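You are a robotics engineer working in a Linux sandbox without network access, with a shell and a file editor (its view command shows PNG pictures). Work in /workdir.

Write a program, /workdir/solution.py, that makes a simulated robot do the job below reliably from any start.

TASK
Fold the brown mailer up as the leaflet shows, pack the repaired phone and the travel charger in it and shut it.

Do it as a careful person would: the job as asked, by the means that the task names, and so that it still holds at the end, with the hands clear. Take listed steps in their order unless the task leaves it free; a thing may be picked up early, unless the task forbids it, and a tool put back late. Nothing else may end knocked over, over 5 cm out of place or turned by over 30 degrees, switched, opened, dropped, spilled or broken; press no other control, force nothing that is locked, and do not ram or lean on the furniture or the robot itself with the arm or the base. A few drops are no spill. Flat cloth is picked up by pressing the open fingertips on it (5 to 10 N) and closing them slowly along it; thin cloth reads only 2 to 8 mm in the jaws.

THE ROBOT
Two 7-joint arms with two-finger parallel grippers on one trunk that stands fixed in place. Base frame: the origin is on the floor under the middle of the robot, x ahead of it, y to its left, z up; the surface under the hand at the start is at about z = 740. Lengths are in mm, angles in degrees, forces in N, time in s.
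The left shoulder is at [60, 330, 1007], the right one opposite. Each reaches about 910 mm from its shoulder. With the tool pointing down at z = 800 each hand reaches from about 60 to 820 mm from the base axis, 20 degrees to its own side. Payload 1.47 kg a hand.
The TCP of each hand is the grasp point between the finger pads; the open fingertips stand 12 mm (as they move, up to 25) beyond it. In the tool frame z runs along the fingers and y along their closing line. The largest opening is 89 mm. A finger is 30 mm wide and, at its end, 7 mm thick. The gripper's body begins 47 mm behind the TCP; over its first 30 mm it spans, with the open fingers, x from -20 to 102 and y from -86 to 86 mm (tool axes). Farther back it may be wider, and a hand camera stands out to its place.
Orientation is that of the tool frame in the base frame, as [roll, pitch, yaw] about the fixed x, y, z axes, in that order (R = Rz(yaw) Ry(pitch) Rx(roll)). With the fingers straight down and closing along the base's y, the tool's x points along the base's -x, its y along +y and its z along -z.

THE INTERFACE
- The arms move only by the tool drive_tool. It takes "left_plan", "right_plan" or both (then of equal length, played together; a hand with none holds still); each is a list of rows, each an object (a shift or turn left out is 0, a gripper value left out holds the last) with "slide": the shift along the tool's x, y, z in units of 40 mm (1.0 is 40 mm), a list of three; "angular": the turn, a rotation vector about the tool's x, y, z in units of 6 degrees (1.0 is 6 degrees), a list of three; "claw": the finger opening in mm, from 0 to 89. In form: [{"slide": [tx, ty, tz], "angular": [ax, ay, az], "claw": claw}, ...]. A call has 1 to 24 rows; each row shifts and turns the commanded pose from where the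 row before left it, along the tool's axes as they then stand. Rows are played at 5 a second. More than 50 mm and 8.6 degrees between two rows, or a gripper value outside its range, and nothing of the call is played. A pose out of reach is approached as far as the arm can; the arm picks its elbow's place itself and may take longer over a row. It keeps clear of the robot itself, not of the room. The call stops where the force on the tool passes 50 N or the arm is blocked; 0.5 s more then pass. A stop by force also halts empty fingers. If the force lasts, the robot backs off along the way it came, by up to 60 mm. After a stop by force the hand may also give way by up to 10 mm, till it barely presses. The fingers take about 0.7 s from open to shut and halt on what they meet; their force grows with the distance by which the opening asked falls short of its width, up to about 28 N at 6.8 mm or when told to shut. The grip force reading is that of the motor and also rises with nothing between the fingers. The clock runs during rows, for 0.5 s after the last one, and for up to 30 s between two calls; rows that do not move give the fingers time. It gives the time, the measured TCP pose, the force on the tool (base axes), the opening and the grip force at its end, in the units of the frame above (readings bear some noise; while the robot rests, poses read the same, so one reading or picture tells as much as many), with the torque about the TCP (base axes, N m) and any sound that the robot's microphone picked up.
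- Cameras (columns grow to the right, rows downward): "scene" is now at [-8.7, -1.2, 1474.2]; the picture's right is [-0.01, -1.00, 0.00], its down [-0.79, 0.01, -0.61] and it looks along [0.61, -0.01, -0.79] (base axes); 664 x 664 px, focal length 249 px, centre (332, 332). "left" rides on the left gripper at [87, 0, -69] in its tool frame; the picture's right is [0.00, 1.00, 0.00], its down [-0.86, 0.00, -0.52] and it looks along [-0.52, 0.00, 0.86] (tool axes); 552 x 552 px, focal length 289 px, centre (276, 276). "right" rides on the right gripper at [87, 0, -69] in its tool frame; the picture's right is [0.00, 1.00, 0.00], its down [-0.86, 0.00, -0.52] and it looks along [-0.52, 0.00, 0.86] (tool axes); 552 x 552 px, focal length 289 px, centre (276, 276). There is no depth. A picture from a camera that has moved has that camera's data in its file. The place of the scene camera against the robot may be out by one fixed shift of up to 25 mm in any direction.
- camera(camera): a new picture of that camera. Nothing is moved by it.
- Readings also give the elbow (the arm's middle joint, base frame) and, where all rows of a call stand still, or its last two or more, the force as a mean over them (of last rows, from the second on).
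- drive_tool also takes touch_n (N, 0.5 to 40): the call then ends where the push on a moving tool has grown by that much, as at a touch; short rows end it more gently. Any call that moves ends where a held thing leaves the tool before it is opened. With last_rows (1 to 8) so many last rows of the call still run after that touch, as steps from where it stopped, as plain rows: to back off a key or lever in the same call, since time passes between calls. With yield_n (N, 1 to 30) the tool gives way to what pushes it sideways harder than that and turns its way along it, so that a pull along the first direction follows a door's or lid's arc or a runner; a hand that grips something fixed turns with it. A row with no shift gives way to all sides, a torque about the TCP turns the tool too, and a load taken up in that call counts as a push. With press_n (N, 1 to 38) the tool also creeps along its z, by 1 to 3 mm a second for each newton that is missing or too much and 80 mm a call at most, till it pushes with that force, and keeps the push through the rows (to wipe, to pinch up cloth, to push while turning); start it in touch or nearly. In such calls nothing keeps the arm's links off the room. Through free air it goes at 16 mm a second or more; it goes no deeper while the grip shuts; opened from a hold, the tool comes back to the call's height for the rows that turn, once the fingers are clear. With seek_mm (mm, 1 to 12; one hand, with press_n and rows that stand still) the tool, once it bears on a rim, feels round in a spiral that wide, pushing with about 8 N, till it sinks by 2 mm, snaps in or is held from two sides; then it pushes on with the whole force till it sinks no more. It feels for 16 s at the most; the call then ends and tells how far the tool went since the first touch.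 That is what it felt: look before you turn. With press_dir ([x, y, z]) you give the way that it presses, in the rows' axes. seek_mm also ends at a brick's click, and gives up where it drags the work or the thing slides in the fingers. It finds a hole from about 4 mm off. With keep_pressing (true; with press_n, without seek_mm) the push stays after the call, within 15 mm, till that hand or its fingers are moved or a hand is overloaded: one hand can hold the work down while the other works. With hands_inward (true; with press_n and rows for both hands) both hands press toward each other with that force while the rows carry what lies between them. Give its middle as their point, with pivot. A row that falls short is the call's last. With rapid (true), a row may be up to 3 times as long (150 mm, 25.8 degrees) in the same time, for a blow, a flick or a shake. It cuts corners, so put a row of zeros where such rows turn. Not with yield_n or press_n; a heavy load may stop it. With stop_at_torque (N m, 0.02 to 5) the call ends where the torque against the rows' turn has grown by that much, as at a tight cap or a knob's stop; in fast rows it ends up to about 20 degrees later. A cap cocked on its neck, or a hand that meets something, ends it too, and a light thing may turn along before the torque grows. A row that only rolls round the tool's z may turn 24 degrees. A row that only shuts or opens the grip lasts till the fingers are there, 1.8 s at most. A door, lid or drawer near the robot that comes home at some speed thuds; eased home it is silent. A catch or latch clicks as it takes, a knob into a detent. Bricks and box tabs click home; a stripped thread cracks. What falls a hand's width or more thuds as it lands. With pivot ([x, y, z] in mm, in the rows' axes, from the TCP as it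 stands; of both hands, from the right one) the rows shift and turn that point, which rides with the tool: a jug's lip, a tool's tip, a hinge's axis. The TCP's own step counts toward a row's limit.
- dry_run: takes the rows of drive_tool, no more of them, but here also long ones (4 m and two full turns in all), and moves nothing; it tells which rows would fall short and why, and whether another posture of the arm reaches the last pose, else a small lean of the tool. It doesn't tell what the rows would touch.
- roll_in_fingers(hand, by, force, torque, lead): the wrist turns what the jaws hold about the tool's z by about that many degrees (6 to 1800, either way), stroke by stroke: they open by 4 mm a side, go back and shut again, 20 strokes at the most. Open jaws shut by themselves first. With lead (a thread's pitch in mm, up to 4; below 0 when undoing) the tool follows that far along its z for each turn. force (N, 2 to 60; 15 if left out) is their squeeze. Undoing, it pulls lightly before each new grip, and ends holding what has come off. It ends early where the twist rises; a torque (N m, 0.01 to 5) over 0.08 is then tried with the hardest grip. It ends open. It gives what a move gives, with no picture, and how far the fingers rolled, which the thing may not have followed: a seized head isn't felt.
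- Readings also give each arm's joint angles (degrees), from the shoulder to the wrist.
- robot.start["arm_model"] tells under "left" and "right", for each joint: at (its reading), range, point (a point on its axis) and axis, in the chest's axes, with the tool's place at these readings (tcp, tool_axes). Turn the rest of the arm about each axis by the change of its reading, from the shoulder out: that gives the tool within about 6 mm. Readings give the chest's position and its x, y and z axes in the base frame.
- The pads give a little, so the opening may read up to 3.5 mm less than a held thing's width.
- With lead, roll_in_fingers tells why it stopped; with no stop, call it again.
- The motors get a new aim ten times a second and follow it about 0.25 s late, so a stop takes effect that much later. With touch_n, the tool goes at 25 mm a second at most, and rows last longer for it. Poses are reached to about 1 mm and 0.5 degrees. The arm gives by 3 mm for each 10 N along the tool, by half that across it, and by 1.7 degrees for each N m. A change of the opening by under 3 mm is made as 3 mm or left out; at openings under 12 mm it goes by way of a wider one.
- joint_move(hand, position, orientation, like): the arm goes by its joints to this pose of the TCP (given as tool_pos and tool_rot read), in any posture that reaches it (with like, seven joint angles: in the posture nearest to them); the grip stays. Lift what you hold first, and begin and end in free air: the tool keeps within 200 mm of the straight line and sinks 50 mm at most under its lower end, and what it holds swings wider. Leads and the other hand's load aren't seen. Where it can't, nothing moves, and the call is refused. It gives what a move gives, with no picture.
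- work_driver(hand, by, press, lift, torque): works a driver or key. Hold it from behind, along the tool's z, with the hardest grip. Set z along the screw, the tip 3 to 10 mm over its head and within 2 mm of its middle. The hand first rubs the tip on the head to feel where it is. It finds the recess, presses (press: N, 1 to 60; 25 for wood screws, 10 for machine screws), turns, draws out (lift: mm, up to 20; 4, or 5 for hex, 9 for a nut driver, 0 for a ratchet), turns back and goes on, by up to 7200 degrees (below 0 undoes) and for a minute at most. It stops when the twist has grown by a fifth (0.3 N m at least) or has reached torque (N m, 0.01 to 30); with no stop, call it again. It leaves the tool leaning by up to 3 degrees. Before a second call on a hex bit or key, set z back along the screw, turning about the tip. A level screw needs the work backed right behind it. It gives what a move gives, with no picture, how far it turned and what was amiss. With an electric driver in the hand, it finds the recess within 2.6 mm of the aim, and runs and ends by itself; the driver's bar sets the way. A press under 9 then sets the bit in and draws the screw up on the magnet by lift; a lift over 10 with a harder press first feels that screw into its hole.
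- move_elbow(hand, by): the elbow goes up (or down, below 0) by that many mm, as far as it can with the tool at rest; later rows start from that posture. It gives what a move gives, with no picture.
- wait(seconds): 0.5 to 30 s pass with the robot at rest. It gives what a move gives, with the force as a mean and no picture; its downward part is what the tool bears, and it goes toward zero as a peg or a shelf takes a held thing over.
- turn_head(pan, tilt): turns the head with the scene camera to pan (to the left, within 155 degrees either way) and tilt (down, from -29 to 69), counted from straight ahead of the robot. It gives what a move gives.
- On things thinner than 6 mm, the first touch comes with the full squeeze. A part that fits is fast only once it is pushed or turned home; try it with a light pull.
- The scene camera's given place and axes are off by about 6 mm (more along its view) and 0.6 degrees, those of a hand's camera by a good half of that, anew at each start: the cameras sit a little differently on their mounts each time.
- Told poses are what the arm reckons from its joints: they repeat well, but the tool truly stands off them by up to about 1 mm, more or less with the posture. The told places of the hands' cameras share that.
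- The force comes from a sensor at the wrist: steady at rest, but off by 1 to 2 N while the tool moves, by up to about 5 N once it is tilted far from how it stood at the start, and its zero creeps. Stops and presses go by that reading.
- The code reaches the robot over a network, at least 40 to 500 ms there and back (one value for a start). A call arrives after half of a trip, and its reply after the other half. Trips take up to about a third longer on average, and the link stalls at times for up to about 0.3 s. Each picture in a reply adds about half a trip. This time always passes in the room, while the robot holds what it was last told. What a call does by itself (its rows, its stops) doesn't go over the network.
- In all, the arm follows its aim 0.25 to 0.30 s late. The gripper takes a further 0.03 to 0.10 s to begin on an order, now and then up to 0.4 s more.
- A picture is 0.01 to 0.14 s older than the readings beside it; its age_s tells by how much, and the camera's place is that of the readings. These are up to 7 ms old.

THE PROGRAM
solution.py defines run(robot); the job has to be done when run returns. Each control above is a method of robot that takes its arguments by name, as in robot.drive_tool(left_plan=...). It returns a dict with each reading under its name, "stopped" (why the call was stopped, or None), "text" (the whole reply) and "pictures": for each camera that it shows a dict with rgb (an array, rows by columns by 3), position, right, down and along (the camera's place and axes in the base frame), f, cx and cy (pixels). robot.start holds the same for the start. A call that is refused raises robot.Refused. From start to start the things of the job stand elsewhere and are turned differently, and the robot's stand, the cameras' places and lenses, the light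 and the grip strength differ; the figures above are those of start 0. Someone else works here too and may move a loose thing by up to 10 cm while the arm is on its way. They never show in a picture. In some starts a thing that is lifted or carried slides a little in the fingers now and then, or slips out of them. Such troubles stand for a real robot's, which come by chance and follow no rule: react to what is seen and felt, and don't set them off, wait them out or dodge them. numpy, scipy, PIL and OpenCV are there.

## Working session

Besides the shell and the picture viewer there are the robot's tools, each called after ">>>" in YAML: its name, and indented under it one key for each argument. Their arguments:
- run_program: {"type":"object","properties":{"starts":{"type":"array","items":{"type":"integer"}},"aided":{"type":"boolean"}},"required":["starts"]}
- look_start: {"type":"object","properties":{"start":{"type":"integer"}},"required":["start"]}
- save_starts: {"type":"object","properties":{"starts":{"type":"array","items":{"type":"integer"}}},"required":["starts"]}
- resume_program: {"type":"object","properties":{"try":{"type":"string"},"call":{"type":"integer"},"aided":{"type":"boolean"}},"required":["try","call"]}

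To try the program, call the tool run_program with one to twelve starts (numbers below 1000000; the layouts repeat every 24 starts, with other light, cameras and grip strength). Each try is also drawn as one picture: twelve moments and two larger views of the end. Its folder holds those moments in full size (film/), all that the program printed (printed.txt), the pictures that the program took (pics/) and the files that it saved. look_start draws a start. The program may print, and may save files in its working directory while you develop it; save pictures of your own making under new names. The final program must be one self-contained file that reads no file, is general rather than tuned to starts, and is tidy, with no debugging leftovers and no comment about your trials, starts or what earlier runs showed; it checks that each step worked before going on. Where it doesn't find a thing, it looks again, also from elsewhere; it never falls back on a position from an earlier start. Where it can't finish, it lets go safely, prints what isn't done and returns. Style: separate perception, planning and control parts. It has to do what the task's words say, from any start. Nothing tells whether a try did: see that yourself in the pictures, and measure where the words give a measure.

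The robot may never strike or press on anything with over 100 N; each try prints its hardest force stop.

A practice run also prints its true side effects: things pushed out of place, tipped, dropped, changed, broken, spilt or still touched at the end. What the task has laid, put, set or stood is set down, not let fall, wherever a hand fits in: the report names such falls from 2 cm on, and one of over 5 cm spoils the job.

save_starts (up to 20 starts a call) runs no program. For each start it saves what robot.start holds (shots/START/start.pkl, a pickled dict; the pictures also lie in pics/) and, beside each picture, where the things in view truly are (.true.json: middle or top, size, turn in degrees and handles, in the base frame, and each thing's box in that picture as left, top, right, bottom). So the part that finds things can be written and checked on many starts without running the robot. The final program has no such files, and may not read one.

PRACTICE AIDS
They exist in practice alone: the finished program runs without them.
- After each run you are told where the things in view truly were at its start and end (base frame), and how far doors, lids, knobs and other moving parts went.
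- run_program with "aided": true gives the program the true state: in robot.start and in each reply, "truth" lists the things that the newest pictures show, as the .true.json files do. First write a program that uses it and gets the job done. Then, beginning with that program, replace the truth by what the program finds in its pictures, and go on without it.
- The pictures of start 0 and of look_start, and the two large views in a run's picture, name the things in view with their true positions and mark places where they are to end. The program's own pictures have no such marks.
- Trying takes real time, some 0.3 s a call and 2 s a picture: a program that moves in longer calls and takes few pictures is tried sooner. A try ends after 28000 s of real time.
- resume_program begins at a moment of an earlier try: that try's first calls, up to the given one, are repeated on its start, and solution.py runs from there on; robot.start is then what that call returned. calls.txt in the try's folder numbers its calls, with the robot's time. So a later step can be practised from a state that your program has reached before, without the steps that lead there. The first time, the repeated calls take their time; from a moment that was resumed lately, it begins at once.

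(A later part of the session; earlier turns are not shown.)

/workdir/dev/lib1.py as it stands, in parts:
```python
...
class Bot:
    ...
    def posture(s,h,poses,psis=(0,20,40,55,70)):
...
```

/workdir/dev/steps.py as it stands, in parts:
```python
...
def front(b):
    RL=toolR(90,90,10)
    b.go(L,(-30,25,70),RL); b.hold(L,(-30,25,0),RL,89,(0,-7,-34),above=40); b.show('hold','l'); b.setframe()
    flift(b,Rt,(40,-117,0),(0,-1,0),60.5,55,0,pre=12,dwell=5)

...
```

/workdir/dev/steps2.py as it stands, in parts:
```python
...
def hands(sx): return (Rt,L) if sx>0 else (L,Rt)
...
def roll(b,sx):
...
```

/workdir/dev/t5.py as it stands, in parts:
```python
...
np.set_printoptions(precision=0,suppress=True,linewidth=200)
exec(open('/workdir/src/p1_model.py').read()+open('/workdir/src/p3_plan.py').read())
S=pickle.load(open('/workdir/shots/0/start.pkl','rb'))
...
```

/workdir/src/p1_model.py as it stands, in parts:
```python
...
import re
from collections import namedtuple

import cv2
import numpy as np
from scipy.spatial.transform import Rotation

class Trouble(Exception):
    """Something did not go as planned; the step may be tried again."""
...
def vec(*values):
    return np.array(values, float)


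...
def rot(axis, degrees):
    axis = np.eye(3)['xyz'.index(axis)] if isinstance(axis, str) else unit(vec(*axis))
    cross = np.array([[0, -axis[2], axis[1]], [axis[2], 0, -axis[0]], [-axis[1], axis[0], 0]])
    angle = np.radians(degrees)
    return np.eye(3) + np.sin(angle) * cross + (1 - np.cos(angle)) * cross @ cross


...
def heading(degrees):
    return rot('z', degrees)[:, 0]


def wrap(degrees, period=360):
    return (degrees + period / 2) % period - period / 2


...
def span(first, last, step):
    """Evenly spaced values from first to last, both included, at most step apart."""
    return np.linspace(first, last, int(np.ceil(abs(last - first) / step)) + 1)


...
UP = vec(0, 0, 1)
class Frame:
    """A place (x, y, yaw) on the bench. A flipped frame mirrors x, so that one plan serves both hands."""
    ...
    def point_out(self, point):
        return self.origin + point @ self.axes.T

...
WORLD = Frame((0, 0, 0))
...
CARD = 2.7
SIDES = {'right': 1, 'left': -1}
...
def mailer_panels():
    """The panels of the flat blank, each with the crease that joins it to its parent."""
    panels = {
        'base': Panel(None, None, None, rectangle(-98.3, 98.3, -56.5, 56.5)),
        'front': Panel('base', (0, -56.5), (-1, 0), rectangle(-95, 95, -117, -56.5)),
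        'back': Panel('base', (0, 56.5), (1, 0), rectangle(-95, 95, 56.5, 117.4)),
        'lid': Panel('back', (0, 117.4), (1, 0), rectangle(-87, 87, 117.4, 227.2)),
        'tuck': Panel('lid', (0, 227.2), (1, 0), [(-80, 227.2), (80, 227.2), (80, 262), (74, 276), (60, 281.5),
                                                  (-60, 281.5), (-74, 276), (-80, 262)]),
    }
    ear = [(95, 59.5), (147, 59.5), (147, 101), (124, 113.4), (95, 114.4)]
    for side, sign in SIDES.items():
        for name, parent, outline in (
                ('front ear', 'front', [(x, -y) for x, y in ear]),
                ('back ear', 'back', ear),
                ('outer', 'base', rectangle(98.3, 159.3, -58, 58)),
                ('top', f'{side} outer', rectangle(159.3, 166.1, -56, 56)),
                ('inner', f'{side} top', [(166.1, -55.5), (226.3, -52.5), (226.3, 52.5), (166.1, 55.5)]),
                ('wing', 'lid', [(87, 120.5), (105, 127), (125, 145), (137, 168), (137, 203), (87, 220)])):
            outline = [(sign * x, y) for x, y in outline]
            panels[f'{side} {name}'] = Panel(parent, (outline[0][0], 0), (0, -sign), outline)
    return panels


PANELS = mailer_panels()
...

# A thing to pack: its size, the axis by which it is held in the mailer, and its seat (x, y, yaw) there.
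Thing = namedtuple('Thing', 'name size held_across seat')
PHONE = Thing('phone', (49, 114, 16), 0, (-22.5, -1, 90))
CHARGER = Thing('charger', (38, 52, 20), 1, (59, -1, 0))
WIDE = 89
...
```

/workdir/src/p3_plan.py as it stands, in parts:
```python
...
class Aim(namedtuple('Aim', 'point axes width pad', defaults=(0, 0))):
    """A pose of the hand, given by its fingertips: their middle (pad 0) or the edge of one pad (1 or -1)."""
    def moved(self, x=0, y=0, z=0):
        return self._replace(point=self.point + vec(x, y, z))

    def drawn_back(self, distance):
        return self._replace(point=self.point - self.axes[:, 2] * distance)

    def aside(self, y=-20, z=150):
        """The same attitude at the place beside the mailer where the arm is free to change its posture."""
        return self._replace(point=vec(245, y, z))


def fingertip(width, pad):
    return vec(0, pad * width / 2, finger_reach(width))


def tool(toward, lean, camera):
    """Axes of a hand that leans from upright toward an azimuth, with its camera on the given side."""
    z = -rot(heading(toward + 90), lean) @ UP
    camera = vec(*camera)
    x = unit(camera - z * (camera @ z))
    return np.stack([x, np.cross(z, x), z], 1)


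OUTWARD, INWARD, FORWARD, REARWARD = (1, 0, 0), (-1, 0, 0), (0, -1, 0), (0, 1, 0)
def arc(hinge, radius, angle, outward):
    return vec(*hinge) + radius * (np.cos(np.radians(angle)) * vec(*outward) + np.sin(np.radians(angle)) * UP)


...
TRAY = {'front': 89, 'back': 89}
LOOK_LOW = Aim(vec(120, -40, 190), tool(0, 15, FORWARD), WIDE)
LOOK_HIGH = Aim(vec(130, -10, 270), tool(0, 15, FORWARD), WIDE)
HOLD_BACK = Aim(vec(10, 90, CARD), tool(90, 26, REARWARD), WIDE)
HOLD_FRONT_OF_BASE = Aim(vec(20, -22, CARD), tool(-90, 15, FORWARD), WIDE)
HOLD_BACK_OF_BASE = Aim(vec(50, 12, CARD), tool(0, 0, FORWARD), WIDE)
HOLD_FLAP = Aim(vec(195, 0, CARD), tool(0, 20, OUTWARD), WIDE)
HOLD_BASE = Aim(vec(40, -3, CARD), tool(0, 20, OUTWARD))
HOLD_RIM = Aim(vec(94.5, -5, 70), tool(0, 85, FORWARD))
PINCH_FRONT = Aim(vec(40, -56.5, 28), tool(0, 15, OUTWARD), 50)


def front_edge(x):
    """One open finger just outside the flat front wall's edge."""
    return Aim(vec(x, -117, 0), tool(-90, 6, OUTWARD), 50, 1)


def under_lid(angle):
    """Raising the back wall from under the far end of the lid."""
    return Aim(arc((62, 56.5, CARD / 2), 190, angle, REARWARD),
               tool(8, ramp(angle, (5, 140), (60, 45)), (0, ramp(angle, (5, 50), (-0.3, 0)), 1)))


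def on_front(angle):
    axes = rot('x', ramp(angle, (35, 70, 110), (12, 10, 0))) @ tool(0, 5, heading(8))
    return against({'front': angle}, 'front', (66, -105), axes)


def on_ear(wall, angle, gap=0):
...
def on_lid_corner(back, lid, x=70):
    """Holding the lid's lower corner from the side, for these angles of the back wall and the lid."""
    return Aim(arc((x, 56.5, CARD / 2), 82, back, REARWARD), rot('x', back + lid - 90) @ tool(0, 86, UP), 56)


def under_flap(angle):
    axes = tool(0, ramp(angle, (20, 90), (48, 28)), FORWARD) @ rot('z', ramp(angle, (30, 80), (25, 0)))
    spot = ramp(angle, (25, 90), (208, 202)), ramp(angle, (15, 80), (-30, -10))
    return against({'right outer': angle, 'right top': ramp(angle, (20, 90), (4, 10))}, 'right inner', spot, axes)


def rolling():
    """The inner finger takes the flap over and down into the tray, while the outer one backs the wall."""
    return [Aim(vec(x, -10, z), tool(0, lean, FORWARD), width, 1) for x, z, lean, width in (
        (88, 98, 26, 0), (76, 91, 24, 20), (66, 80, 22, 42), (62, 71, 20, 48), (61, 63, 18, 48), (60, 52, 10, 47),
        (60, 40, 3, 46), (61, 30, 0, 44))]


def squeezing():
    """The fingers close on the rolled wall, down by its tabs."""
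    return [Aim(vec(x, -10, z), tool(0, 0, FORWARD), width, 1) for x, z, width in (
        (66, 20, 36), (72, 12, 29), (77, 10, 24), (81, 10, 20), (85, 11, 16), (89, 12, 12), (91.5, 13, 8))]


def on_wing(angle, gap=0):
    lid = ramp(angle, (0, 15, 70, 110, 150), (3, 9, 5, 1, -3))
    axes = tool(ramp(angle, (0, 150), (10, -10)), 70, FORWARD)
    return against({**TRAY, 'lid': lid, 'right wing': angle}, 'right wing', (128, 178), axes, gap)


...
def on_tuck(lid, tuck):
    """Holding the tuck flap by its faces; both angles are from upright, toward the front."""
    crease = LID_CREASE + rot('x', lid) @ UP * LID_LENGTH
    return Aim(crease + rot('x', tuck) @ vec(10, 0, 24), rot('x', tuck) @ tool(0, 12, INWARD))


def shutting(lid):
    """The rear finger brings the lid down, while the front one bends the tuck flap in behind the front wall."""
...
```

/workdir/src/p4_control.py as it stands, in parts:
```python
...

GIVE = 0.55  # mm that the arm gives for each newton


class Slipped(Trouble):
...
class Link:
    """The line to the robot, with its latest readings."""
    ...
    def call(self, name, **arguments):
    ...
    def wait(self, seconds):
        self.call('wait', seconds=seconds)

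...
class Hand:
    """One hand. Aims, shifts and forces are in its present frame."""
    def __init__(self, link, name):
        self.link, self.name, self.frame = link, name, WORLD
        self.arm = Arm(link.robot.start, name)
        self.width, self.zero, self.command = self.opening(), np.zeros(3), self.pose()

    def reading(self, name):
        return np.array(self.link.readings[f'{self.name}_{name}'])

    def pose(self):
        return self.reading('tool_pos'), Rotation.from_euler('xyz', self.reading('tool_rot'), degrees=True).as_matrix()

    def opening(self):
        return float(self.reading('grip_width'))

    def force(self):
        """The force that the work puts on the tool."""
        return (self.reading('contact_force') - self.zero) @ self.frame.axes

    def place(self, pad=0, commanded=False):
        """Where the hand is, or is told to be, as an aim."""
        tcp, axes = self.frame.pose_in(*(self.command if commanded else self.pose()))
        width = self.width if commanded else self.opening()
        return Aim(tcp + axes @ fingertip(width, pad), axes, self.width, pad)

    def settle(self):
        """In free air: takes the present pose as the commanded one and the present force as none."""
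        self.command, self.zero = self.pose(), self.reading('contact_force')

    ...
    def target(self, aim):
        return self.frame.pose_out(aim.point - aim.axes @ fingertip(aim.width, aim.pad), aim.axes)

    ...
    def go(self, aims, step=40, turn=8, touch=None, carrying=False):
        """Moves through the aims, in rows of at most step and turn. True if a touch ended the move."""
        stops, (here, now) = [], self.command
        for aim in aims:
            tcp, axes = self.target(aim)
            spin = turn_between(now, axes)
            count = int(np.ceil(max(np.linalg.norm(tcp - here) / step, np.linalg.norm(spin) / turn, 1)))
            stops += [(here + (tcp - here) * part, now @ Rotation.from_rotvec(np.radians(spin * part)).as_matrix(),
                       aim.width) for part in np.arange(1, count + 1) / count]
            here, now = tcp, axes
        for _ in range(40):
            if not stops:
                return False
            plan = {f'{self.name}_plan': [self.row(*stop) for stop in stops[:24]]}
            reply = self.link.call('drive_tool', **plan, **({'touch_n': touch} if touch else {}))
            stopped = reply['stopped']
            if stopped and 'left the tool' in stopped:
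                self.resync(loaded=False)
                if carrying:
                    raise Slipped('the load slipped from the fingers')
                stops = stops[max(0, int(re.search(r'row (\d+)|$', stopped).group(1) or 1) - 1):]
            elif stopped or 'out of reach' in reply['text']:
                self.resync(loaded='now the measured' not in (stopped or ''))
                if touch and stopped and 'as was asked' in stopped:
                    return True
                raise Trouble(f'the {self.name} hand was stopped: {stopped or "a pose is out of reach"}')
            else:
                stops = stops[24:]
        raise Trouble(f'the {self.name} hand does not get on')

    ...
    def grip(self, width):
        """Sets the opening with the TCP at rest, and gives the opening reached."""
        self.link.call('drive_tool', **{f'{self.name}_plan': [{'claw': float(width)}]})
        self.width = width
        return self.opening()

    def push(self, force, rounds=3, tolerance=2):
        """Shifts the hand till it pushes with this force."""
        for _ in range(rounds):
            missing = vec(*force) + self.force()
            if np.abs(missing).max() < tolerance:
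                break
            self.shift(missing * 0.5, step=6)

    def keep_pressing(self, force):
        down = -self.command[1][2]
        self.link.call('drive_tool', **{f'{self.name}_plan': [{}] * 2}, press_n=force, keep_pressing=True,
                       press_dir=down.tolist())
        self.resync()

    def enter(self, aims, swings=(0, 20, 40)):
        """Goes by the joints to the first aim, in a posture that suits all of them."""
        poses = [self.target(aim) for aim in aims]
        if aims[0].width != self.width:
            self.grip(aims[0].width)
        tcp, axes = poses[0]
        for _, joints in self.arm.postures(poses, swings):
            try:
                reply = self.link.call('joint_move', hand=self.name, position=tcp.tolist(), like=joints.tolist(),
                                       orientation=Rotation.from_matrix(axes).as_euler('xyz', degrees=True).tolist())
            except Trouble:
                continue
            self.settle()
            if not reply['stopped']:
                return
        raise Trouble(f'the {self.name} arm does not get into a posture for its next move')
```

```bash
cd /workdir; python3 - <<'EOF'
import re
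p=open('src/p3_plan.py').read()
p=p.replace('''    def aside(self, y=-20, z=150):
        """The same attitude at the place beside the mailer where the arm is free to change its posture."""
        return self._replace(point=vec(245, y, z))
''','''    def opened(self, width):
        """The same pose of the TCP with another opening."""
        shift = fingertip(width, self.pad) - fingertip(self.width, self.pad)
        return self._replace(point=self.point + self.axes @ shift, width=width)

    def turned(self, turn, pivot):
        return self._replace(point=pivot + turn @ (self.point - pivot), axes=turn @ self.axes)

    def aside(self, y=-10, z=160):
        """The same attitude at the place beside the mailer where the arm is free to change its posture."""
        return self._replace(point=vec(260, y, z))
''')
p=p.replace('''LOOK_LOW = ''','''REST = Aim(vec(400, -90, 230), tool(0, 0, FORWARD), WIDE)
LOOK_LOW = ''')
p=p.replace('''PINCH_FRONT = Aim(vec(40, -56.5, 28), tool(0, 15, OUTWARD), 50)
''','''PINCH_FRONT = Aim(vec(40, -56.5, 28), tool(0, 15, OUTWARD))
PINCH_SIDE = Aim(vec(95, -10, 25), tool(0, 0, FORWARD))
''')
p=p.replace('''rot('x', back + lid - 90) @ tool(0, 86, UP), 56)''','''rot('x', back + lid - 90) @ tool(0, 86, UP))''')
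p=p.rstrip()+'''


# Plans for moving things about are in the base frame, with heights counted from the bench.

STATION = vec(450, 0, -90)
TURNING_SPOT = vec(460, 110)
MIDDLE = vec(0, 45, 0)


def middle_of(place):
    return Frame(place).point_out(MIDDLE)[:2]


def place_around(middle, yaw):
    return vec(*(middle - (rot('z', yaw) @ MIDDLE)[:2]), yaw)


def next_place(place):
    """Where the blank goes next on its way to the station; a large turn is made where there is room for it."""
    turn = wrap(STATION[2] - place[2])
    if abs(turn) < 20:
        return vec(*STATION[:2], place[2] + turn)
    if np.linalg.norm(middle_of(place) - TURNING_SPOT) > 40:
        return place_around(TURNING_SPOT, place[2])
    return place_around(TURNING_SPOT, place[2] + turn)


def dragging(place, goal, camera):
    """Open fingers press on the middle of the blank and go further than it has to, as it lags behind them."""
    start, shift = middle_of(place), (middle_of(goal) - middle_of(place)) * 1.15
    turn = np.clip((goal[2] - place[2]) * 1.5, -150, 150)
    return [Aim(vec(*(start + shift * part), CARD), tool(0, 0, heading(camera + turn * (part - 0.5))), WIDE)
            for part in np.linspace(0, 1, 7)]


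def route_cover(place):
    """Points that the blank passes over on its way to the station."""
    rim = np.vstack([np.linspace(a, b, 4) for panel in PANELS.values()
                     for a, b in zip(panel.outline, np.roll(panel.outline, -1, 0))])
    rim, places = np.c_[rim, np.zeros(len(rim))], [vec(*place)]
    for _ in range(3):
        start, goal = places[-1], next_place(places[-1])
        places += [place_around(middle_of(start) + (middle_of(goal) - middle_of(start)) * part,
                                start[2] + (goal[2] - start[2]) * part) for part in np.linspace(0, 1, 16)]
    return np.vstack([Frame(place).point_out(rim)[:, :2] for place in places])


def radius_of(thing):
    return np.hypot(*thing.size[:2]) / 2


def distance_to(thing, place, points):
    """How far the nearest of the points lies from a thing's outline."""
    offsets = np.abs((points - place[:2]) @ rot('z', place[2])[:2, :2]) - np.array(thing.size[:2]) / 2
    return np.linalg.norm(np.maximum(offsets, 0), axis=-1).min()


def outline_of(thing, place):
    half = np.array(thing.size[:2]) / 2
    grid = np.stack(np.meshgrid(span(-half[0], half[0], 8), span(-half[1], half[1], 8)), -1).reshape(-1, 2)
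    return place[:2] + grid @ rot('z', place[2])[:2, :2].T


def parking_spots(thing, place, taken, arm):
    """Places for a thing that lie clear of the taken points and in easy reach, the nearest first."""
    spots = [vec(x, y, yaw) for x in span(340, 700, 20) for y in span(-440, 440, 20) for yaw in (place[2], 90)]
    spots = [spot for spot in spots if 330 < np.linalg.norm(spot[:2] - arm.shoulder[:2]) < 620
             and spot[1] * arm.outward > 0 and distance_to(thing, spot, taken) > 35]
    return sorted(spots, key=lambda spot: np.linalg.norm(spot[:2] - place[:2]) + abs(spot[1])
                  + 0.5 * abs(wrap(spot[2] - place[2], 180)))


def grasps(thing, place, height, packing):
    """Ways to take a thing from above with the fingertips at a height, the upright ones first."""
    for lean in (0,) if packing else (0, 18, -18, 32, -32):
        for across in (thing.held_across,) if packing or thing.size[1] > WIDE - 20 else (0, 1):
            for camera in place[2] + 90 * across + vec(90, 270):
                point = vec(*place[:2], height + 15 * abs(np.sin(np.radians(lean))))
                yield Aim(point, tool(camera, lean, heading(camera)), thing.size[across])


def carried(aim, place, goal):
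    """The aim that goes with a held thing from one place to another."""
    return aim.turned(rot('z', goal[2] - place[2]), vec(*place[:2], 0)).moved(*(goal[:2] - place[:2]))
'''
open('src/p3_plan.py','w').write(p)

p=open('src/p4_control.py').read()
p=p.replace('''        self.width, self.zero, self.command = self.opening(), np.zeros(3), self.pose()
''','''        self.width, self.zero, self.command = self.opening(), np.zeros(3), self.pose()
        self.hold, self.pinching = None, False
''')
p=p.replace('''        return Aim(tcp + axes @ fingertip(width, pad), axes, self.width, pad)''','''        return Aim(tcp + axes @ fingertip(width, pad), axes, width, pad)''')
p=p.replace("raise Trouble(f'the {self.name} hand was stopped: {stopped or \"a pose is out of reach\"}')","""short = re.search(r'.*out of reach.*|$', reply['text']).group()
                raise Trouble(f'the {self.name} hand was stopped: {stopped or short}')""")
p=p.replace('''    def enter(self, aims, swings=(0, 20, 40)):''','''    def enter(self, aims, swings=SWINGS):''')
p=p.replace('''GIVE = 0.55  # mm that the arm gives for each newton
''','''GIVE = 0.55  # mm that the arm gives for each newton
SWINGS = (0, 20, 40, 55, 70)
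''')
p=p.rstrip()+'''

    def touch_down(self, aim, above=10, below=9):
        """Comes down on an aim till it touches, and gives the height at which it did."""
        self.go([aim.moved(z=above)])
        self.settle()
        if not self.go([aim.moved(z=-below)], step=4, touch=2):
            raise Trouble(f'the {self.name} hand felt nothing where it came down')
        return self.place(aim.pad).point[2]

    def press(self, aim, force):
        """Holds the work down at an aim, and keeps doing so while the other hand works."""
        self.enter([aim.aside(), aim.drawn_back(110), aim])
        self.go([aim.drawn_back(110).moved(z=30), aim.drawn_back(40).moved(z=10)])
        self.touch_down(aim)
        self.push(force, rounds=4)
        self.keep_pressing(-force[2])
        self.hold = aim

    def pinch(self, aim, width, later=(), swings=SWINGS, aside=(-10, 160)):
        """Takes card by its faces, coming along the fingers with that opening."""
        around = aim.opened(width)
        self.enter([around.aside(*aside), around.drawn_back(100), around, *later], swings)
        self.go([around.drawn_back(100), around.drawn_back(45)])
        self.settle()
        self.hold, self.pinching = aim, True
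        if self.go([around], touch=6):
            raise Trouble(f'the {self.name} fingers met the edge of the card')
        self.grip(15)
        if self.grip(0) < 0.6:
            raise Trouble(f'the {self.name} fingers found no card')

    def withdraw(self):
        """Eases off, lets go, and leaves along the fingers for the place beside the mailer."""
        if self.hold:
            self.push((0, 0, 0), rounds=2)
            if self.pinching:
                self.grip(min(WIDE, round(self.opening()) + 26))
            else:
                self.shift((0, 0, 6))
        self.hold, self.pinching = None, False
        aim = self.place(commanded=True)
        if aim.point[0] < 255 or aim.point[2] < 150:
            back = aim.drawn_back(80) if aim.point[2] < 150 else aim
            x, y, z = back.point
            above = back._replace(point=vec(x, y, max(z, 150)))
            out = above.moved(x=max(0, 260 - x))
            self.go([back, above, out, out.moved(y=np.clip(y, -50, 20) - y)])
'''
open('src/p4_control.py','w').write(p)
EOF
cat > src/p5_job.py <<'EOF'


# ======================================================================== the job

class Workplace:
    """The hands and the eyes, and what is known of the things on the bench."""

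    def __init__(self, robot):
        self.link = Link(robot)
        self.hands = {name: Hand(self.link, name) for name in SIDES}
        self.sight = Sight()
        self.mailer, self.things, self.overview = Mailer(STATION, {}), {}, []
        self.packed, self.latched, self.charger_side = set(), set(), 1
        self.know(self.mailer)

    def know(self, mailer):
        self.mailer = mailer
        for hand in self.hands.values():
            hand.frame = Frame(mailer.place, flipped=hand.name == 'left')

    def fold(self, name):
        return self.mailer.folds.get(name, 0)

    def pair(self, side):
        """The hand that works on this side, and the one that holds the mailer meanwhile."""
        return self.hands[side], self.hands['left' if side == 'right' else 'right']

    def view(self, camera):
        picture = self.link.picture(camera)
        return View(camera, picture, {name: (*hand.pose(), hand.opening()) for name, hand in self.hands.items()})

    def rest(self, hand):
        with hand.working_in(Frame(STATION, flipped=hand.name == 'left')):
            hand.enter([REST])

    def look(self, hand, *moved, aim=LOOK_LOW):
        """Finds the mailer anew from above; the folds of the named panels may have changed by any amount."""
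        hand.withdraw()
        hand.enter([aim.aside(), aim])
        hand.go([aim])
        view = self.view(hand.name)
        hand.go([aim.aside(z=aim.point[2])])
        self.know(self.sight.follow_mailer([view], self.mailer, moved))

    def hold_down(self, hand, aim, force):
        if hand.hold is not aim:
            hand.withdraw()
            hand.press(aim, force)

    def hold_wall(self, hand, aim):
        if hand.hold is not aim:
            hand.withdraw()
            hand.pinch(aim, 44)
            hand.push((0, 0, -12))

    def free_hands(self):
        for hand in sorted(self.hands.values(), key=lambda hand: hand.hold is not None):
            hand.withdraw()


# ------------------------------------------------------------------------ getting ready

def survey(work):
    for hand in work.hands.values():
        work.rest(hand)
    work.link.call('turn_head', pan=0, tilt=55)
    work.overview = [work.view('scene')]
    work.know(work.sight.find_mailer(work.overview))
    for thing in (PHONE, CHARGER):
        work.things[thing] = work.sight.find_thing(work.overview, thing)


def plan_carry(work, thing, goals, height, lift, packing):
    """The hand, its aim on the thing, the goal, and the aims that its posture has to suit."""
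    place = work.things[thing]
    others = [outline_of(other, at) for other, at in work.things.items() if other != thing]
    for grasp in grasps(thing, place, height, packing):
        fingers = grasp.point[:2] + np.outer((1, -1), grasp.axes[:2, 1]) * (grasp.width / 2 + 12)
        if any(np.linalg.norm(points[:, None] - fingers, axis=-1).min() < 20 for points in others):
            continue
        options = []
        for hand in work.hands.values():
            for goal in goals(hand):
                for turn in (0, 180, -180):
                    end = vec(*goal[:2], place[2] + wrap(goal[2] - place[2], 180) + turn)
                    way = [carried(grasp, place, place + (end - place) * part).moved(z=lift) for part in (0, 0.5, 1)]
                    aims = [grasp.drawn_back(130), grasp, *way, way[-1].moved(z=-lift)]
                    if packing and way[-1].axes[1, 0] * (end[1] - work.mailer.place[1]) > 0:
                        continue
                    with hand.working_in(WORLD):
                        postures = hand.arm.postures([hand.target(aim) for aim in aims], (0, 30, 55))
                    if postures:
                        options.append((postures[0][0] + 0.1 * abs(end[2] - place[2]), hand, end, aims))
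        if options:
            yield min(options, key=lambda option: option[0]) + (grasp,)


def carry(work, thing, goals, packing=False):
    """Takes a thing from where it lies and sets it down at one of the goals."""
    height, lift = (8, 90) if packing else (4, 30)
    for _ in range(4):
        plans = list(islice(plan_carry(work, thing, goals, height, lift, packing), 2))
        if not plans:
            raise Trouble(f'no hand gets the {thing.name} to its place')
        _, hand, goal, aims, grasp = min(plans, key=lambda plan: plan[0])
        believed = work.things[thing]
        hand.withdraw()
        with hand.working_in(WORLD):
            hand.enter([aim.opened(WIDE) for aim in aims], (0, 30, 55))
        place = work.things[thing] = work.sight.find_thing([work.view(hand.name)], thing, believed)
        if np.linalg.norm(place[:2] - believed[:2]) < 25 and abs(place[2] - believed[2]) < 25:
            break
    else:
        raise Trouble(f'the {thing.name} does not lie still')
    grasp = carried(grasp, believed, place)
    with hand.working_in(WORLD):
        around = grasp.opened(min(WIDE, grasp.width + 26))
        hand.go([around.drawn_back(40)])
        hand.settle()
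        if hand.go([around], touch=4):
            hand.go([around.drawn_back(130)])
            raise Trouble(f'the fingers came down on the {thing.name}')
        if abs(hand.grip(0) - grasp.width + 1) > 4:
            hand.grip(around.width)
            hand.go([around.drawn_back(130)])
            raise Trouble(f'the fingers missed the {thing.name}')
        held = grasp.opened(0)
        way = [carried(held, place, place + (goal - place) * part).moved(z=lift) for part in (0, 0.5, 1)]
        end = way[-1].moved(z=CARD * packing - lift)
        try:
            hand.go(way, step=25, carrying=True)
            hand.touch_down(end, above=14, below=8)
        finally:
            hand.grip(grasp.width + (5 if packing else 16))
            hand.go([hand.place(commanded=True).drawn_back(150)])
    work.things[thing] = goal
    return hand


def in_the_way(work, thing):
    place = work.things[thing]
    reach = min(np.linalg.norm(place[:2] - hand.arm.shoulder[:2]) for hand in work.hands.values())
    return reach > 640 or distance_to(thing, place, route_cover(work.mailer.place)) < 25


def park(work, thing):
    """Lays a thing aside, in easy reach, where the bench is bare."""
    taken = np.vstack([route_cover(work.mailer.place)]
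                      + [outline_of(other, at) for other, at in work.things.items() if other != thing])
    place = work.things[thing]

    @cache
    def spots(name):
        bare = (spot for spot in parking_spots(thing, place, taken, work.hands[name].arm)
                if work.sight.is_bare(work.overview, thing, spot, work.things))
        return list(islice(bare, 2))

    work.rest(carry(work, thing, lambda hand: spots(hand.name)))


def at_station(work):
    offset = work.mailer.place - STATION
    return np.linalg.norm(offset[:2]) < 14 and abs(wrap(offset[2])) < 4


def drag(work):
    """Slides the flat blank a stretch of its way to the station."""
    place, options = work.mailer.place, []
    for hand in work.hands.values():
        for camera in (90, 135, 180, 225, 270):
            aims = dragging(place, next_place(place), camera)
            with hand.working_in(WORLD):
                postures = hand.arm.postures([hand.target(aim) for aim in aims[::2]], (0, 30, 55))
            if postures:
                options.append((postures[0][0] + np.linalg.norm(place[:2] - hand.arm.shoulder[:2]) / 10, hand, aims))
    if not options:
        raise Trouble('the mailer is out of reach')
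    _, hand, aims = min(options, key=lambda option: option[0])
    with hand.working_in(WORLD):
        hand.enter([aims[0].moved(z=140)] + aims, (0, 30, 55))
        hand.touch_down(aims[0])
        hand.push((0, 0, -15))
        sunk = hand.place(commanded=True).point[2] - CARD
        hand.go([aim.moved(z=sunk) for aim in aims[1:]], step=25)
        hand.shift((0, 0, 150))
    work.rest(hand)
    work.know(work.sight.find_mailer([work.view('scene')]))


def calibrate(work):
    """Views of the flat blank from several sides tell how the hand cameras really sit."""
    views = []
    for hand in work.hands.values():
        for aim in CALIBRATION:
            hand.enter([aim])
            views.append(work.view(hand.name))
        hand.withdraw()
    work.know(work.sight.calibrate(views, work.mailer))


# ------------------------------------------------------------------------ folding

def lift_front_edge(hand, x, radius, angle, preload):
    """A finger pad presses on the cut edge and lifts it by friction, about a crease at that radius."""
    edge = front_edge(x)
    hand.enter([edge.aside(), edge, edge.moved(y=radius / 2, z=radius)])
    hand.go([edge.moved(y=-8, z=120)])
    hand.touch_down(edge.moved(y=-7), below=6)
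    hand.shift((0, 8, -0.5), step=5)
    hand.push((0, preload, -2), rounds=5, tolerance=1.5)
    start = hand.place(edge.pad, commanded=True)
    radius -= GIVE * preload
    crease = start.point + vec(0, radius, 0)
    hand.go([start._replace(point=arc(crease, radius, a, FORWARD)) for a in span(0, angle, np.degrees(7 / radius))])
    hand.link.wait(1)
    off = start._replace(point=arc(crease, radius + 22, angle, FORWARD))
    hand.go([off, off.moved(y=-40), off.moved(y=-40, z=max(0, 130 - off.point[2]))])


def crease(hand, aims, back_to, step=10):
    """Folds a panel beyond its place, lets the crease set, and eases off slowly."""
    hand.go(aims, step=step)
    hand.link.wait(12)
    hand.go(aims[:back_to:-2], step=15)


def loosen_back(work):
    """Raises the base against the held back wall; let go, the blank rests with its lid off the bench."""
    worker, holder = work.pair('right')
    work.hold_down(holder, HOLD_BACK, (0, -7, -34))
    work.look(worker)
    lift_front_edge(worker, 30, 173.5, 56, 10)
    work.free_hands()
    work.look(worker, 'back')


def raise_back(work):
    worker, holder = work.pair('right')
    if work.fold('back') < 45:
        work.hold_down(holder, HOLD_FRONT_OF_BASE, (0, 0, -20))
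        work.look(worker)
        aims = [under_lid(angle) for angle in span(max(3, work.fold('back') - 16), 105, 5)]
        worker.enter([aims[0].aside()] + aims[::5])
        worker.go([aims[0].moved(190, -100, 110), aims[0].moved(60, 5, 60), aims[0].moved(45, 5, 15), aims[0]])
        worker.go(aims, step=18)
        work.link.wait(3)
        worker.go([under_lid(angle) for angle in span(100, 40, 10)])
        worker.withdraw()
    work.hold_down(holder, HOLD_FLAP, (0, 0, -25))
    work.look(worker, 'back', aim=LOOK_HIGH)
    aims = [under_lid(angle) for angle in span(work.fold('back') - 16, 143, 5)]
    worker.enter([aims[0].aside()] + aims[::5])
    worker.go([aims[0].moved(190, -60, 30), aims[0].moved(60, 5, 0), aims[0]])
    worker.go(aims, step=18)
    work.link.wait(12)
    worker.go([under_lid(angle) for angle in span(135, 62, 10)])
    worker.shift((130, 0, 0))
    work.look(worker, 'back', aim=LOOK_HIGH)


def loosen_front(work):
    worker, holder = work.pair('right')
    work.hold_down(holder, HOLD_BACK_OF_BASE, (0, -7, -34))
    work.look(worker)
    lift_front_edge(worker, 45, 60.5, 88, 12)
    work.look(worker, 'front')


def push_front(worker, first, last, dwell):
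    aims = [on_front(angle) for angle in span(first, last, 5)]
    worker.enter([aims[0].aside()] + aims[::6])
    worker.go([aims[0].moved(0, -25, 90), aims[0].moved(0, -18, 0), aims[0]])
    worker.go(aims, step=10)
    worker.link.wait(dwell)
    worker.go([on_front(angle) for angle in span(last, 68, 5)], step=10)
    worker.shift((0, -10, 80))


def raise_front(work):
    worker, holder = work.pair('right')
    if holder.hold is not HOLD_BACK_OF_BASE:
        work.hold_down(holder, HOLD_BACK_OF_BASE, (0, -7, -34))
        work.look(worker)
    push_front(worker, max(30, work.fold('front') - 12), 145, 12)
    work.look(worker, 'front')


def ears_in(work, side):
    return min(work.fold(f'{side} {wall} ear') for wall in ('back', 'front')) > 80


def fold_ears(work, side):
    worker, holder = work.pair(side)
    worker.withdraw()
    work.hold_down(holder, HOLD_BASE, (0, 0, -25))
    work.look(worker)
    walls = [wall for wall in ('back', 'front') if work.fold(f'{side} {wall} ear') <= 80]
    worker.enter([on_ear(walls[0], 0).aside()] + [on_ear(wall, angle) for wall in walls for angle in (0, 70, 150)])
    for wall in walls:
        start, end = on_ear(wall, 0, gap=10), on_ear(wall, 70)
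        worker.go([start.moved(70, 0, 80), start.moved(35, 0, 10), start])
        worker.go([on_ear(wall, angle) for angle in span(0, 152, 8)], step=10)
        work.link.wait(12)
        worker.go([on_ear(wall, angle) for angle in span(142, 70, 10)] + [end.moved(40, 0, 15), end.moved(70, 0, 70)],
                  step=20)
    work.look(worker, *(f'{side} {wall} ear' for wall in walls))


def straighten_front(work):
    worker, holder = work.pair('left')
    worker.withdraw()
    work.hold_down(holder, HOLD_BASE, (0, 0, -25))
    push_front(worker, work.fold('front') - 12, 97, 3)
    work.look(worker, 'front')


def hold_for_rolling(work, holder):
    """Takes hold of the mailer so that its back wall stands upright, and gives the line that it tilts about."""
    if holder.name in work.latched:
        work.hold_wall(holder, PINCH_SIDE)
        return vec(98, 0, 0)
    if not holder.pinching:
        holder.withdraw()
        upright = on_lid_corner(88, work.fold('lid'))
        holder.pinch(on_lid_corner(work.fold('back'), work.fold('lid')), 56, [upright], aside=(20, 160))
        holder.go([upright], step=6, turn=4)
        holder.push((0, 0, -10))
    return vec(226, 0, 0)


def roll_side(work, side):
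    """Rolls a side flap up, over the ears and down inside, till its tabs click into the base."""
    worker, holder = work.pair(side)
    worker.withdraw()
    pivot = hold_for_rolling(work, holder)
    work.look(worker, f'{side} outer')
    aims = [under_flap(angle) for angle in span(21, 90, 5)]
    worker.enter([aims[0].aside()] + aims[::4] + rolling()[::2] + squeezing()[-1:], swings=(55, 62, 70))
    worker.go([aims[0].moved(60, 0, 90), aims[0].moved(50, 0, 10)])
    holder.push((0, 0, 0))
    level = holder.place(commanded=True)
    holder.go([level.turned(rot('y', np.degrees(66 / (226 + pivot[0]))), pivot)], step=12, turn=3)
    worker.go(aims[:1])
    holder.go([level], step=10, turn=3)
    holder.push((0, 0, -12))
    clicks = work.link.clicks
    worker.go(aims, step=12)
    worker.go(rolling(), step=6)
    worker.hold, worker.pinching = PINCH_SIDE.moved(), True
    worker.go(squeezing(), step=3)
    for lean in (4, 8, 0, -5, 6, 0):
        if worker.opening() > 11 or lean == 0:
            worker.go([worker.place(commanded=True)._replace(axes=tool(0, lean, FORWARD))], turn=2)
    for _ in range(6):
        if work.link.clicks < clicks + 2 and worker.force()[2] < 36:
            worker.shift((0, 0, -4), step=2)
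    if work.link.clicks >= clicks + 2:
        work.latched.add(side)
    work.look(worker, f'{side} outer', f'{side} top', f'{side} inner')


def fold_wing(work, side):
    worker, holder = work.pair(side)
    worker.withdraw()
    work.hold_wall(holder, PINCH_FRONT)
    work.look(worker, aim=LOOK_HIGH)
    start, end = on_wing(0, gap=14), on_wing(70)
    worker.enter([start.aside(20), start, on_wing(80), on_wing(160)], swings=(0, 20, 40))
    worker.go([start.moved(70, 12, 0), start])
    worker.go([on_wing(angle) for angle in span(0, 160, 8)], step=10)
    work.link.wait(12)
    worker.go([on_wing(angle) for angle in span(150, 70, 10)] + [end.moved(80, 0, 10)], step=15)
    work.look(worker, f'{side} wing', aim=LOOK_HIGH)


def lid_angle(work):
    """How far the lid leans from upright toward the front."""
    return work.fold('back') + work.fold('lid') - 90


def fold_tuck(work):
    """Bends the tuck flap forward while the lid swings back, which leaves the tray open."""
    worker, holder = work.pair('right')
    worker.withdraw()
    work.hold_wall(holder, PINCH_FRONT)
    work.look(worker, 'lid', 'tuck', aim=LOOK_HIGH)
    first, last = vec(lid_angle(work), lid_angle(work) + work.fold('tuck')), vec(-75, 68)
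    aims = [on_tuck(*(first + (last - first) * part)) for part in np.linspace(0, 1, 17)]
    worker.pinch(aims[0], 44, aims[4::4], swings=(40, 55, 70), aside=(0, 280))
    worker.go(aims, step=10, turn=5)
    work.link.wait(12)
    worker.go([on_tuck(*(last * part)) for part in np.linspace(1, 0.6, 6)], step=10, turn=5)
    worker.grip(30)
    worker.hold, worker.pinching = None, False
    clear = worker.place(commanded=True).drawn_back(70)
    worker.go([clear, clear._replace(point=vec(*clear.point[:2], max(clear.point[2], 240)))])
    work.look(worker, 'lid', 'tuck', aim=LOOK_HIGH)


# ------------------------------------------------------------------------ packing and shutting

def pack(work, thing):
    work.free_hands()
    work.look(work.hands['right'], aim=LOOK_HIGH)
    if not work.packed:
        work.charger_side = 1 if work.things[CHARGER][1] < work.mailer.place[1] else -1
    x, y, yaw = thing.seat
    seat = vec(*Frame(work.mailer.place).point_out(vec(x * work.charger_side, y, 0))[:2], work.mailer.place[2] + yaw)
    hand = carry(work, thing, lambda hand: [seat], packing=True)
    work.look(hand, aim=LOOK_HIGH)
    work.packed.add(thing)


def is_shut(work):
    return lid_angle(work) > 82


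def shut(work):
    worker, holder = work.pair('left')
    worker.withdraw()
    work.hold_down(holder, HOLD_RIM, (0, 0, -12))
    work.look(worker, 'lid', aim=LOOK_HIGH)
    aims = [shutting(angle) for angle in span(lid_angle(work) - 5, 96, 3)]
    worker.enter([aims[0].aside(aims[0].point[1], aims[0].point[2] + 40)] + aims[::8], swings=(20, 40, 55))
    worker.go([aims[0].moved(z=32), aims[0]])
    worker.go(aims, step=10)
    worker.shift((0, 0, 60), step=8)
    work.free_hands()
    work.look(worker, 'lid', aim=LOOK_HIGH)


# ------------------------------------------------------------------------ the sequence

Step = namedtuple('Step', 'words do done tries', defaults=(3,))


def steps(work):
    for thing in (PHONE, CHARGER):
        yield Step(f'lay the {thing.name} aside', partial(park, work, thing),
                   lambda thing=thing: not in_the_way(work, thing), 4)
    yield Step('bring the mailer to the hands', partial(drag, work), partial(at_station, work), 12)
    yield Step('measure the mailer', partial(calibrate, work), lambda: work.sight.calibrated)
    yield Step('loosen the back wall', partial(loosen_back, work), lambda: work.fold('back') > 10)
    yield Step('raise the back wall', partial(raise_back, work), lambda: work.fold('back') > 74)
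    yield Step('loosen the front wall', partial(loosen_front, work), lambda: work.fold('front') > 36)
    yield Step('raise the front wall', partial(raise_front, work), lambda: work.fold('front') > 76)
    for side in SIDES:
        yield Step(f'fold the {side} ears in', partial(fold_ears, work, side), partial(ears_in, work, side))
    yield Step('set the front wall upright', partial(straighten_front, work), lambda: work.fold('front') > 82)
    for side in SIDES:
        yield Step(f'roll the {side} wall in', partial(roll_side, work, side), lambda side=side: side in work.latched)
    for side in reversed(SIDES):
        yield Step(f'fold the {side} wing in', partial(fold_wing, work, side),
                   lambda side=side: work.fold(f'{side} wing') > 84)
    yield Step('fold the tuck flap', partial(fold_tuck, work), lambda: work.fold('tuck') > 76)
    for thing in (PHONE, CHARGER):
        yield Step(f'pack the {thing.name}', partial(pack, work, thing), lambda thing=thing: thing in work.packed, 5)
    yield Step('shut the lid', partial(shut, work), partial(is_shut, work))


def carry_out(work, step):
    for _ in range(step.tries):
        if step.done():
            return True
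        try:
            step.do()
        except Trouble as trouble:
            print(f'Trouble while trying to {step.words}: {trouble}.')
            work.free_hands()
    return step.done()


def run(robot):
    work = Workplace(robot)
    survey(work)
    todo = list(steps(work))
    while todo and carry_out(work, todo[0]):
        todo.pop(0)
    work.free_hands()
    print('Not done: ' + '; '.join(step.words for step in todo) + '.' if todo else 'The mailer is packed and shut.')
EOF
python3 - <<'EOF'
p=open('/workdir/src/p1_model.py').read()
p=p.replace("from collections import namedtuple\n","from collections import namedtuple\nfrom contextlib import contextmanager\nfrom functools import cache, partial\nfrom itertools import islice\n")
p=p.replace("\n\n# A thing to pack:","\n\n# The mailer's state: its place (x, y, yaw) and the angles of its folds.\nMailer = namedtuple('Mailer', 'place folds')\n\n# A thing to pack:")
open('/workdir/src/p1_model.py','w').write(p)
p=open('/workdir/src/p4_control.py').read()
p=p.replace('''    def reading(self, name):''','''    @contextmanager
    def working_in(self, frame):
        before, self.frame = self.frame, frame
        try:
            yield
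        finally:
            self.frame = before

    def reading(self, name):''')
open('/workdir/src/p4_control.py','w').write(p)
p=open('/workdir/src/p3_plan.py').read()
p=p.replace("HOLD_BACK = ","""CALIBRATION = [Aim(vec(110, -50, 210), tool(0, 15, FORWARD), WIDE),
               Aim(vec(40, 20, 200), tool(0, 0, OUTWARD), WIDE),
               Aim(vec(60, 110, 200), tool(0, 10, heading(60)), WIDE)]
HOLD_BACK = """,1)
open('/workdir/src/p3_plan.py','w').write(p)
EOF
```

```text
(no output)
```

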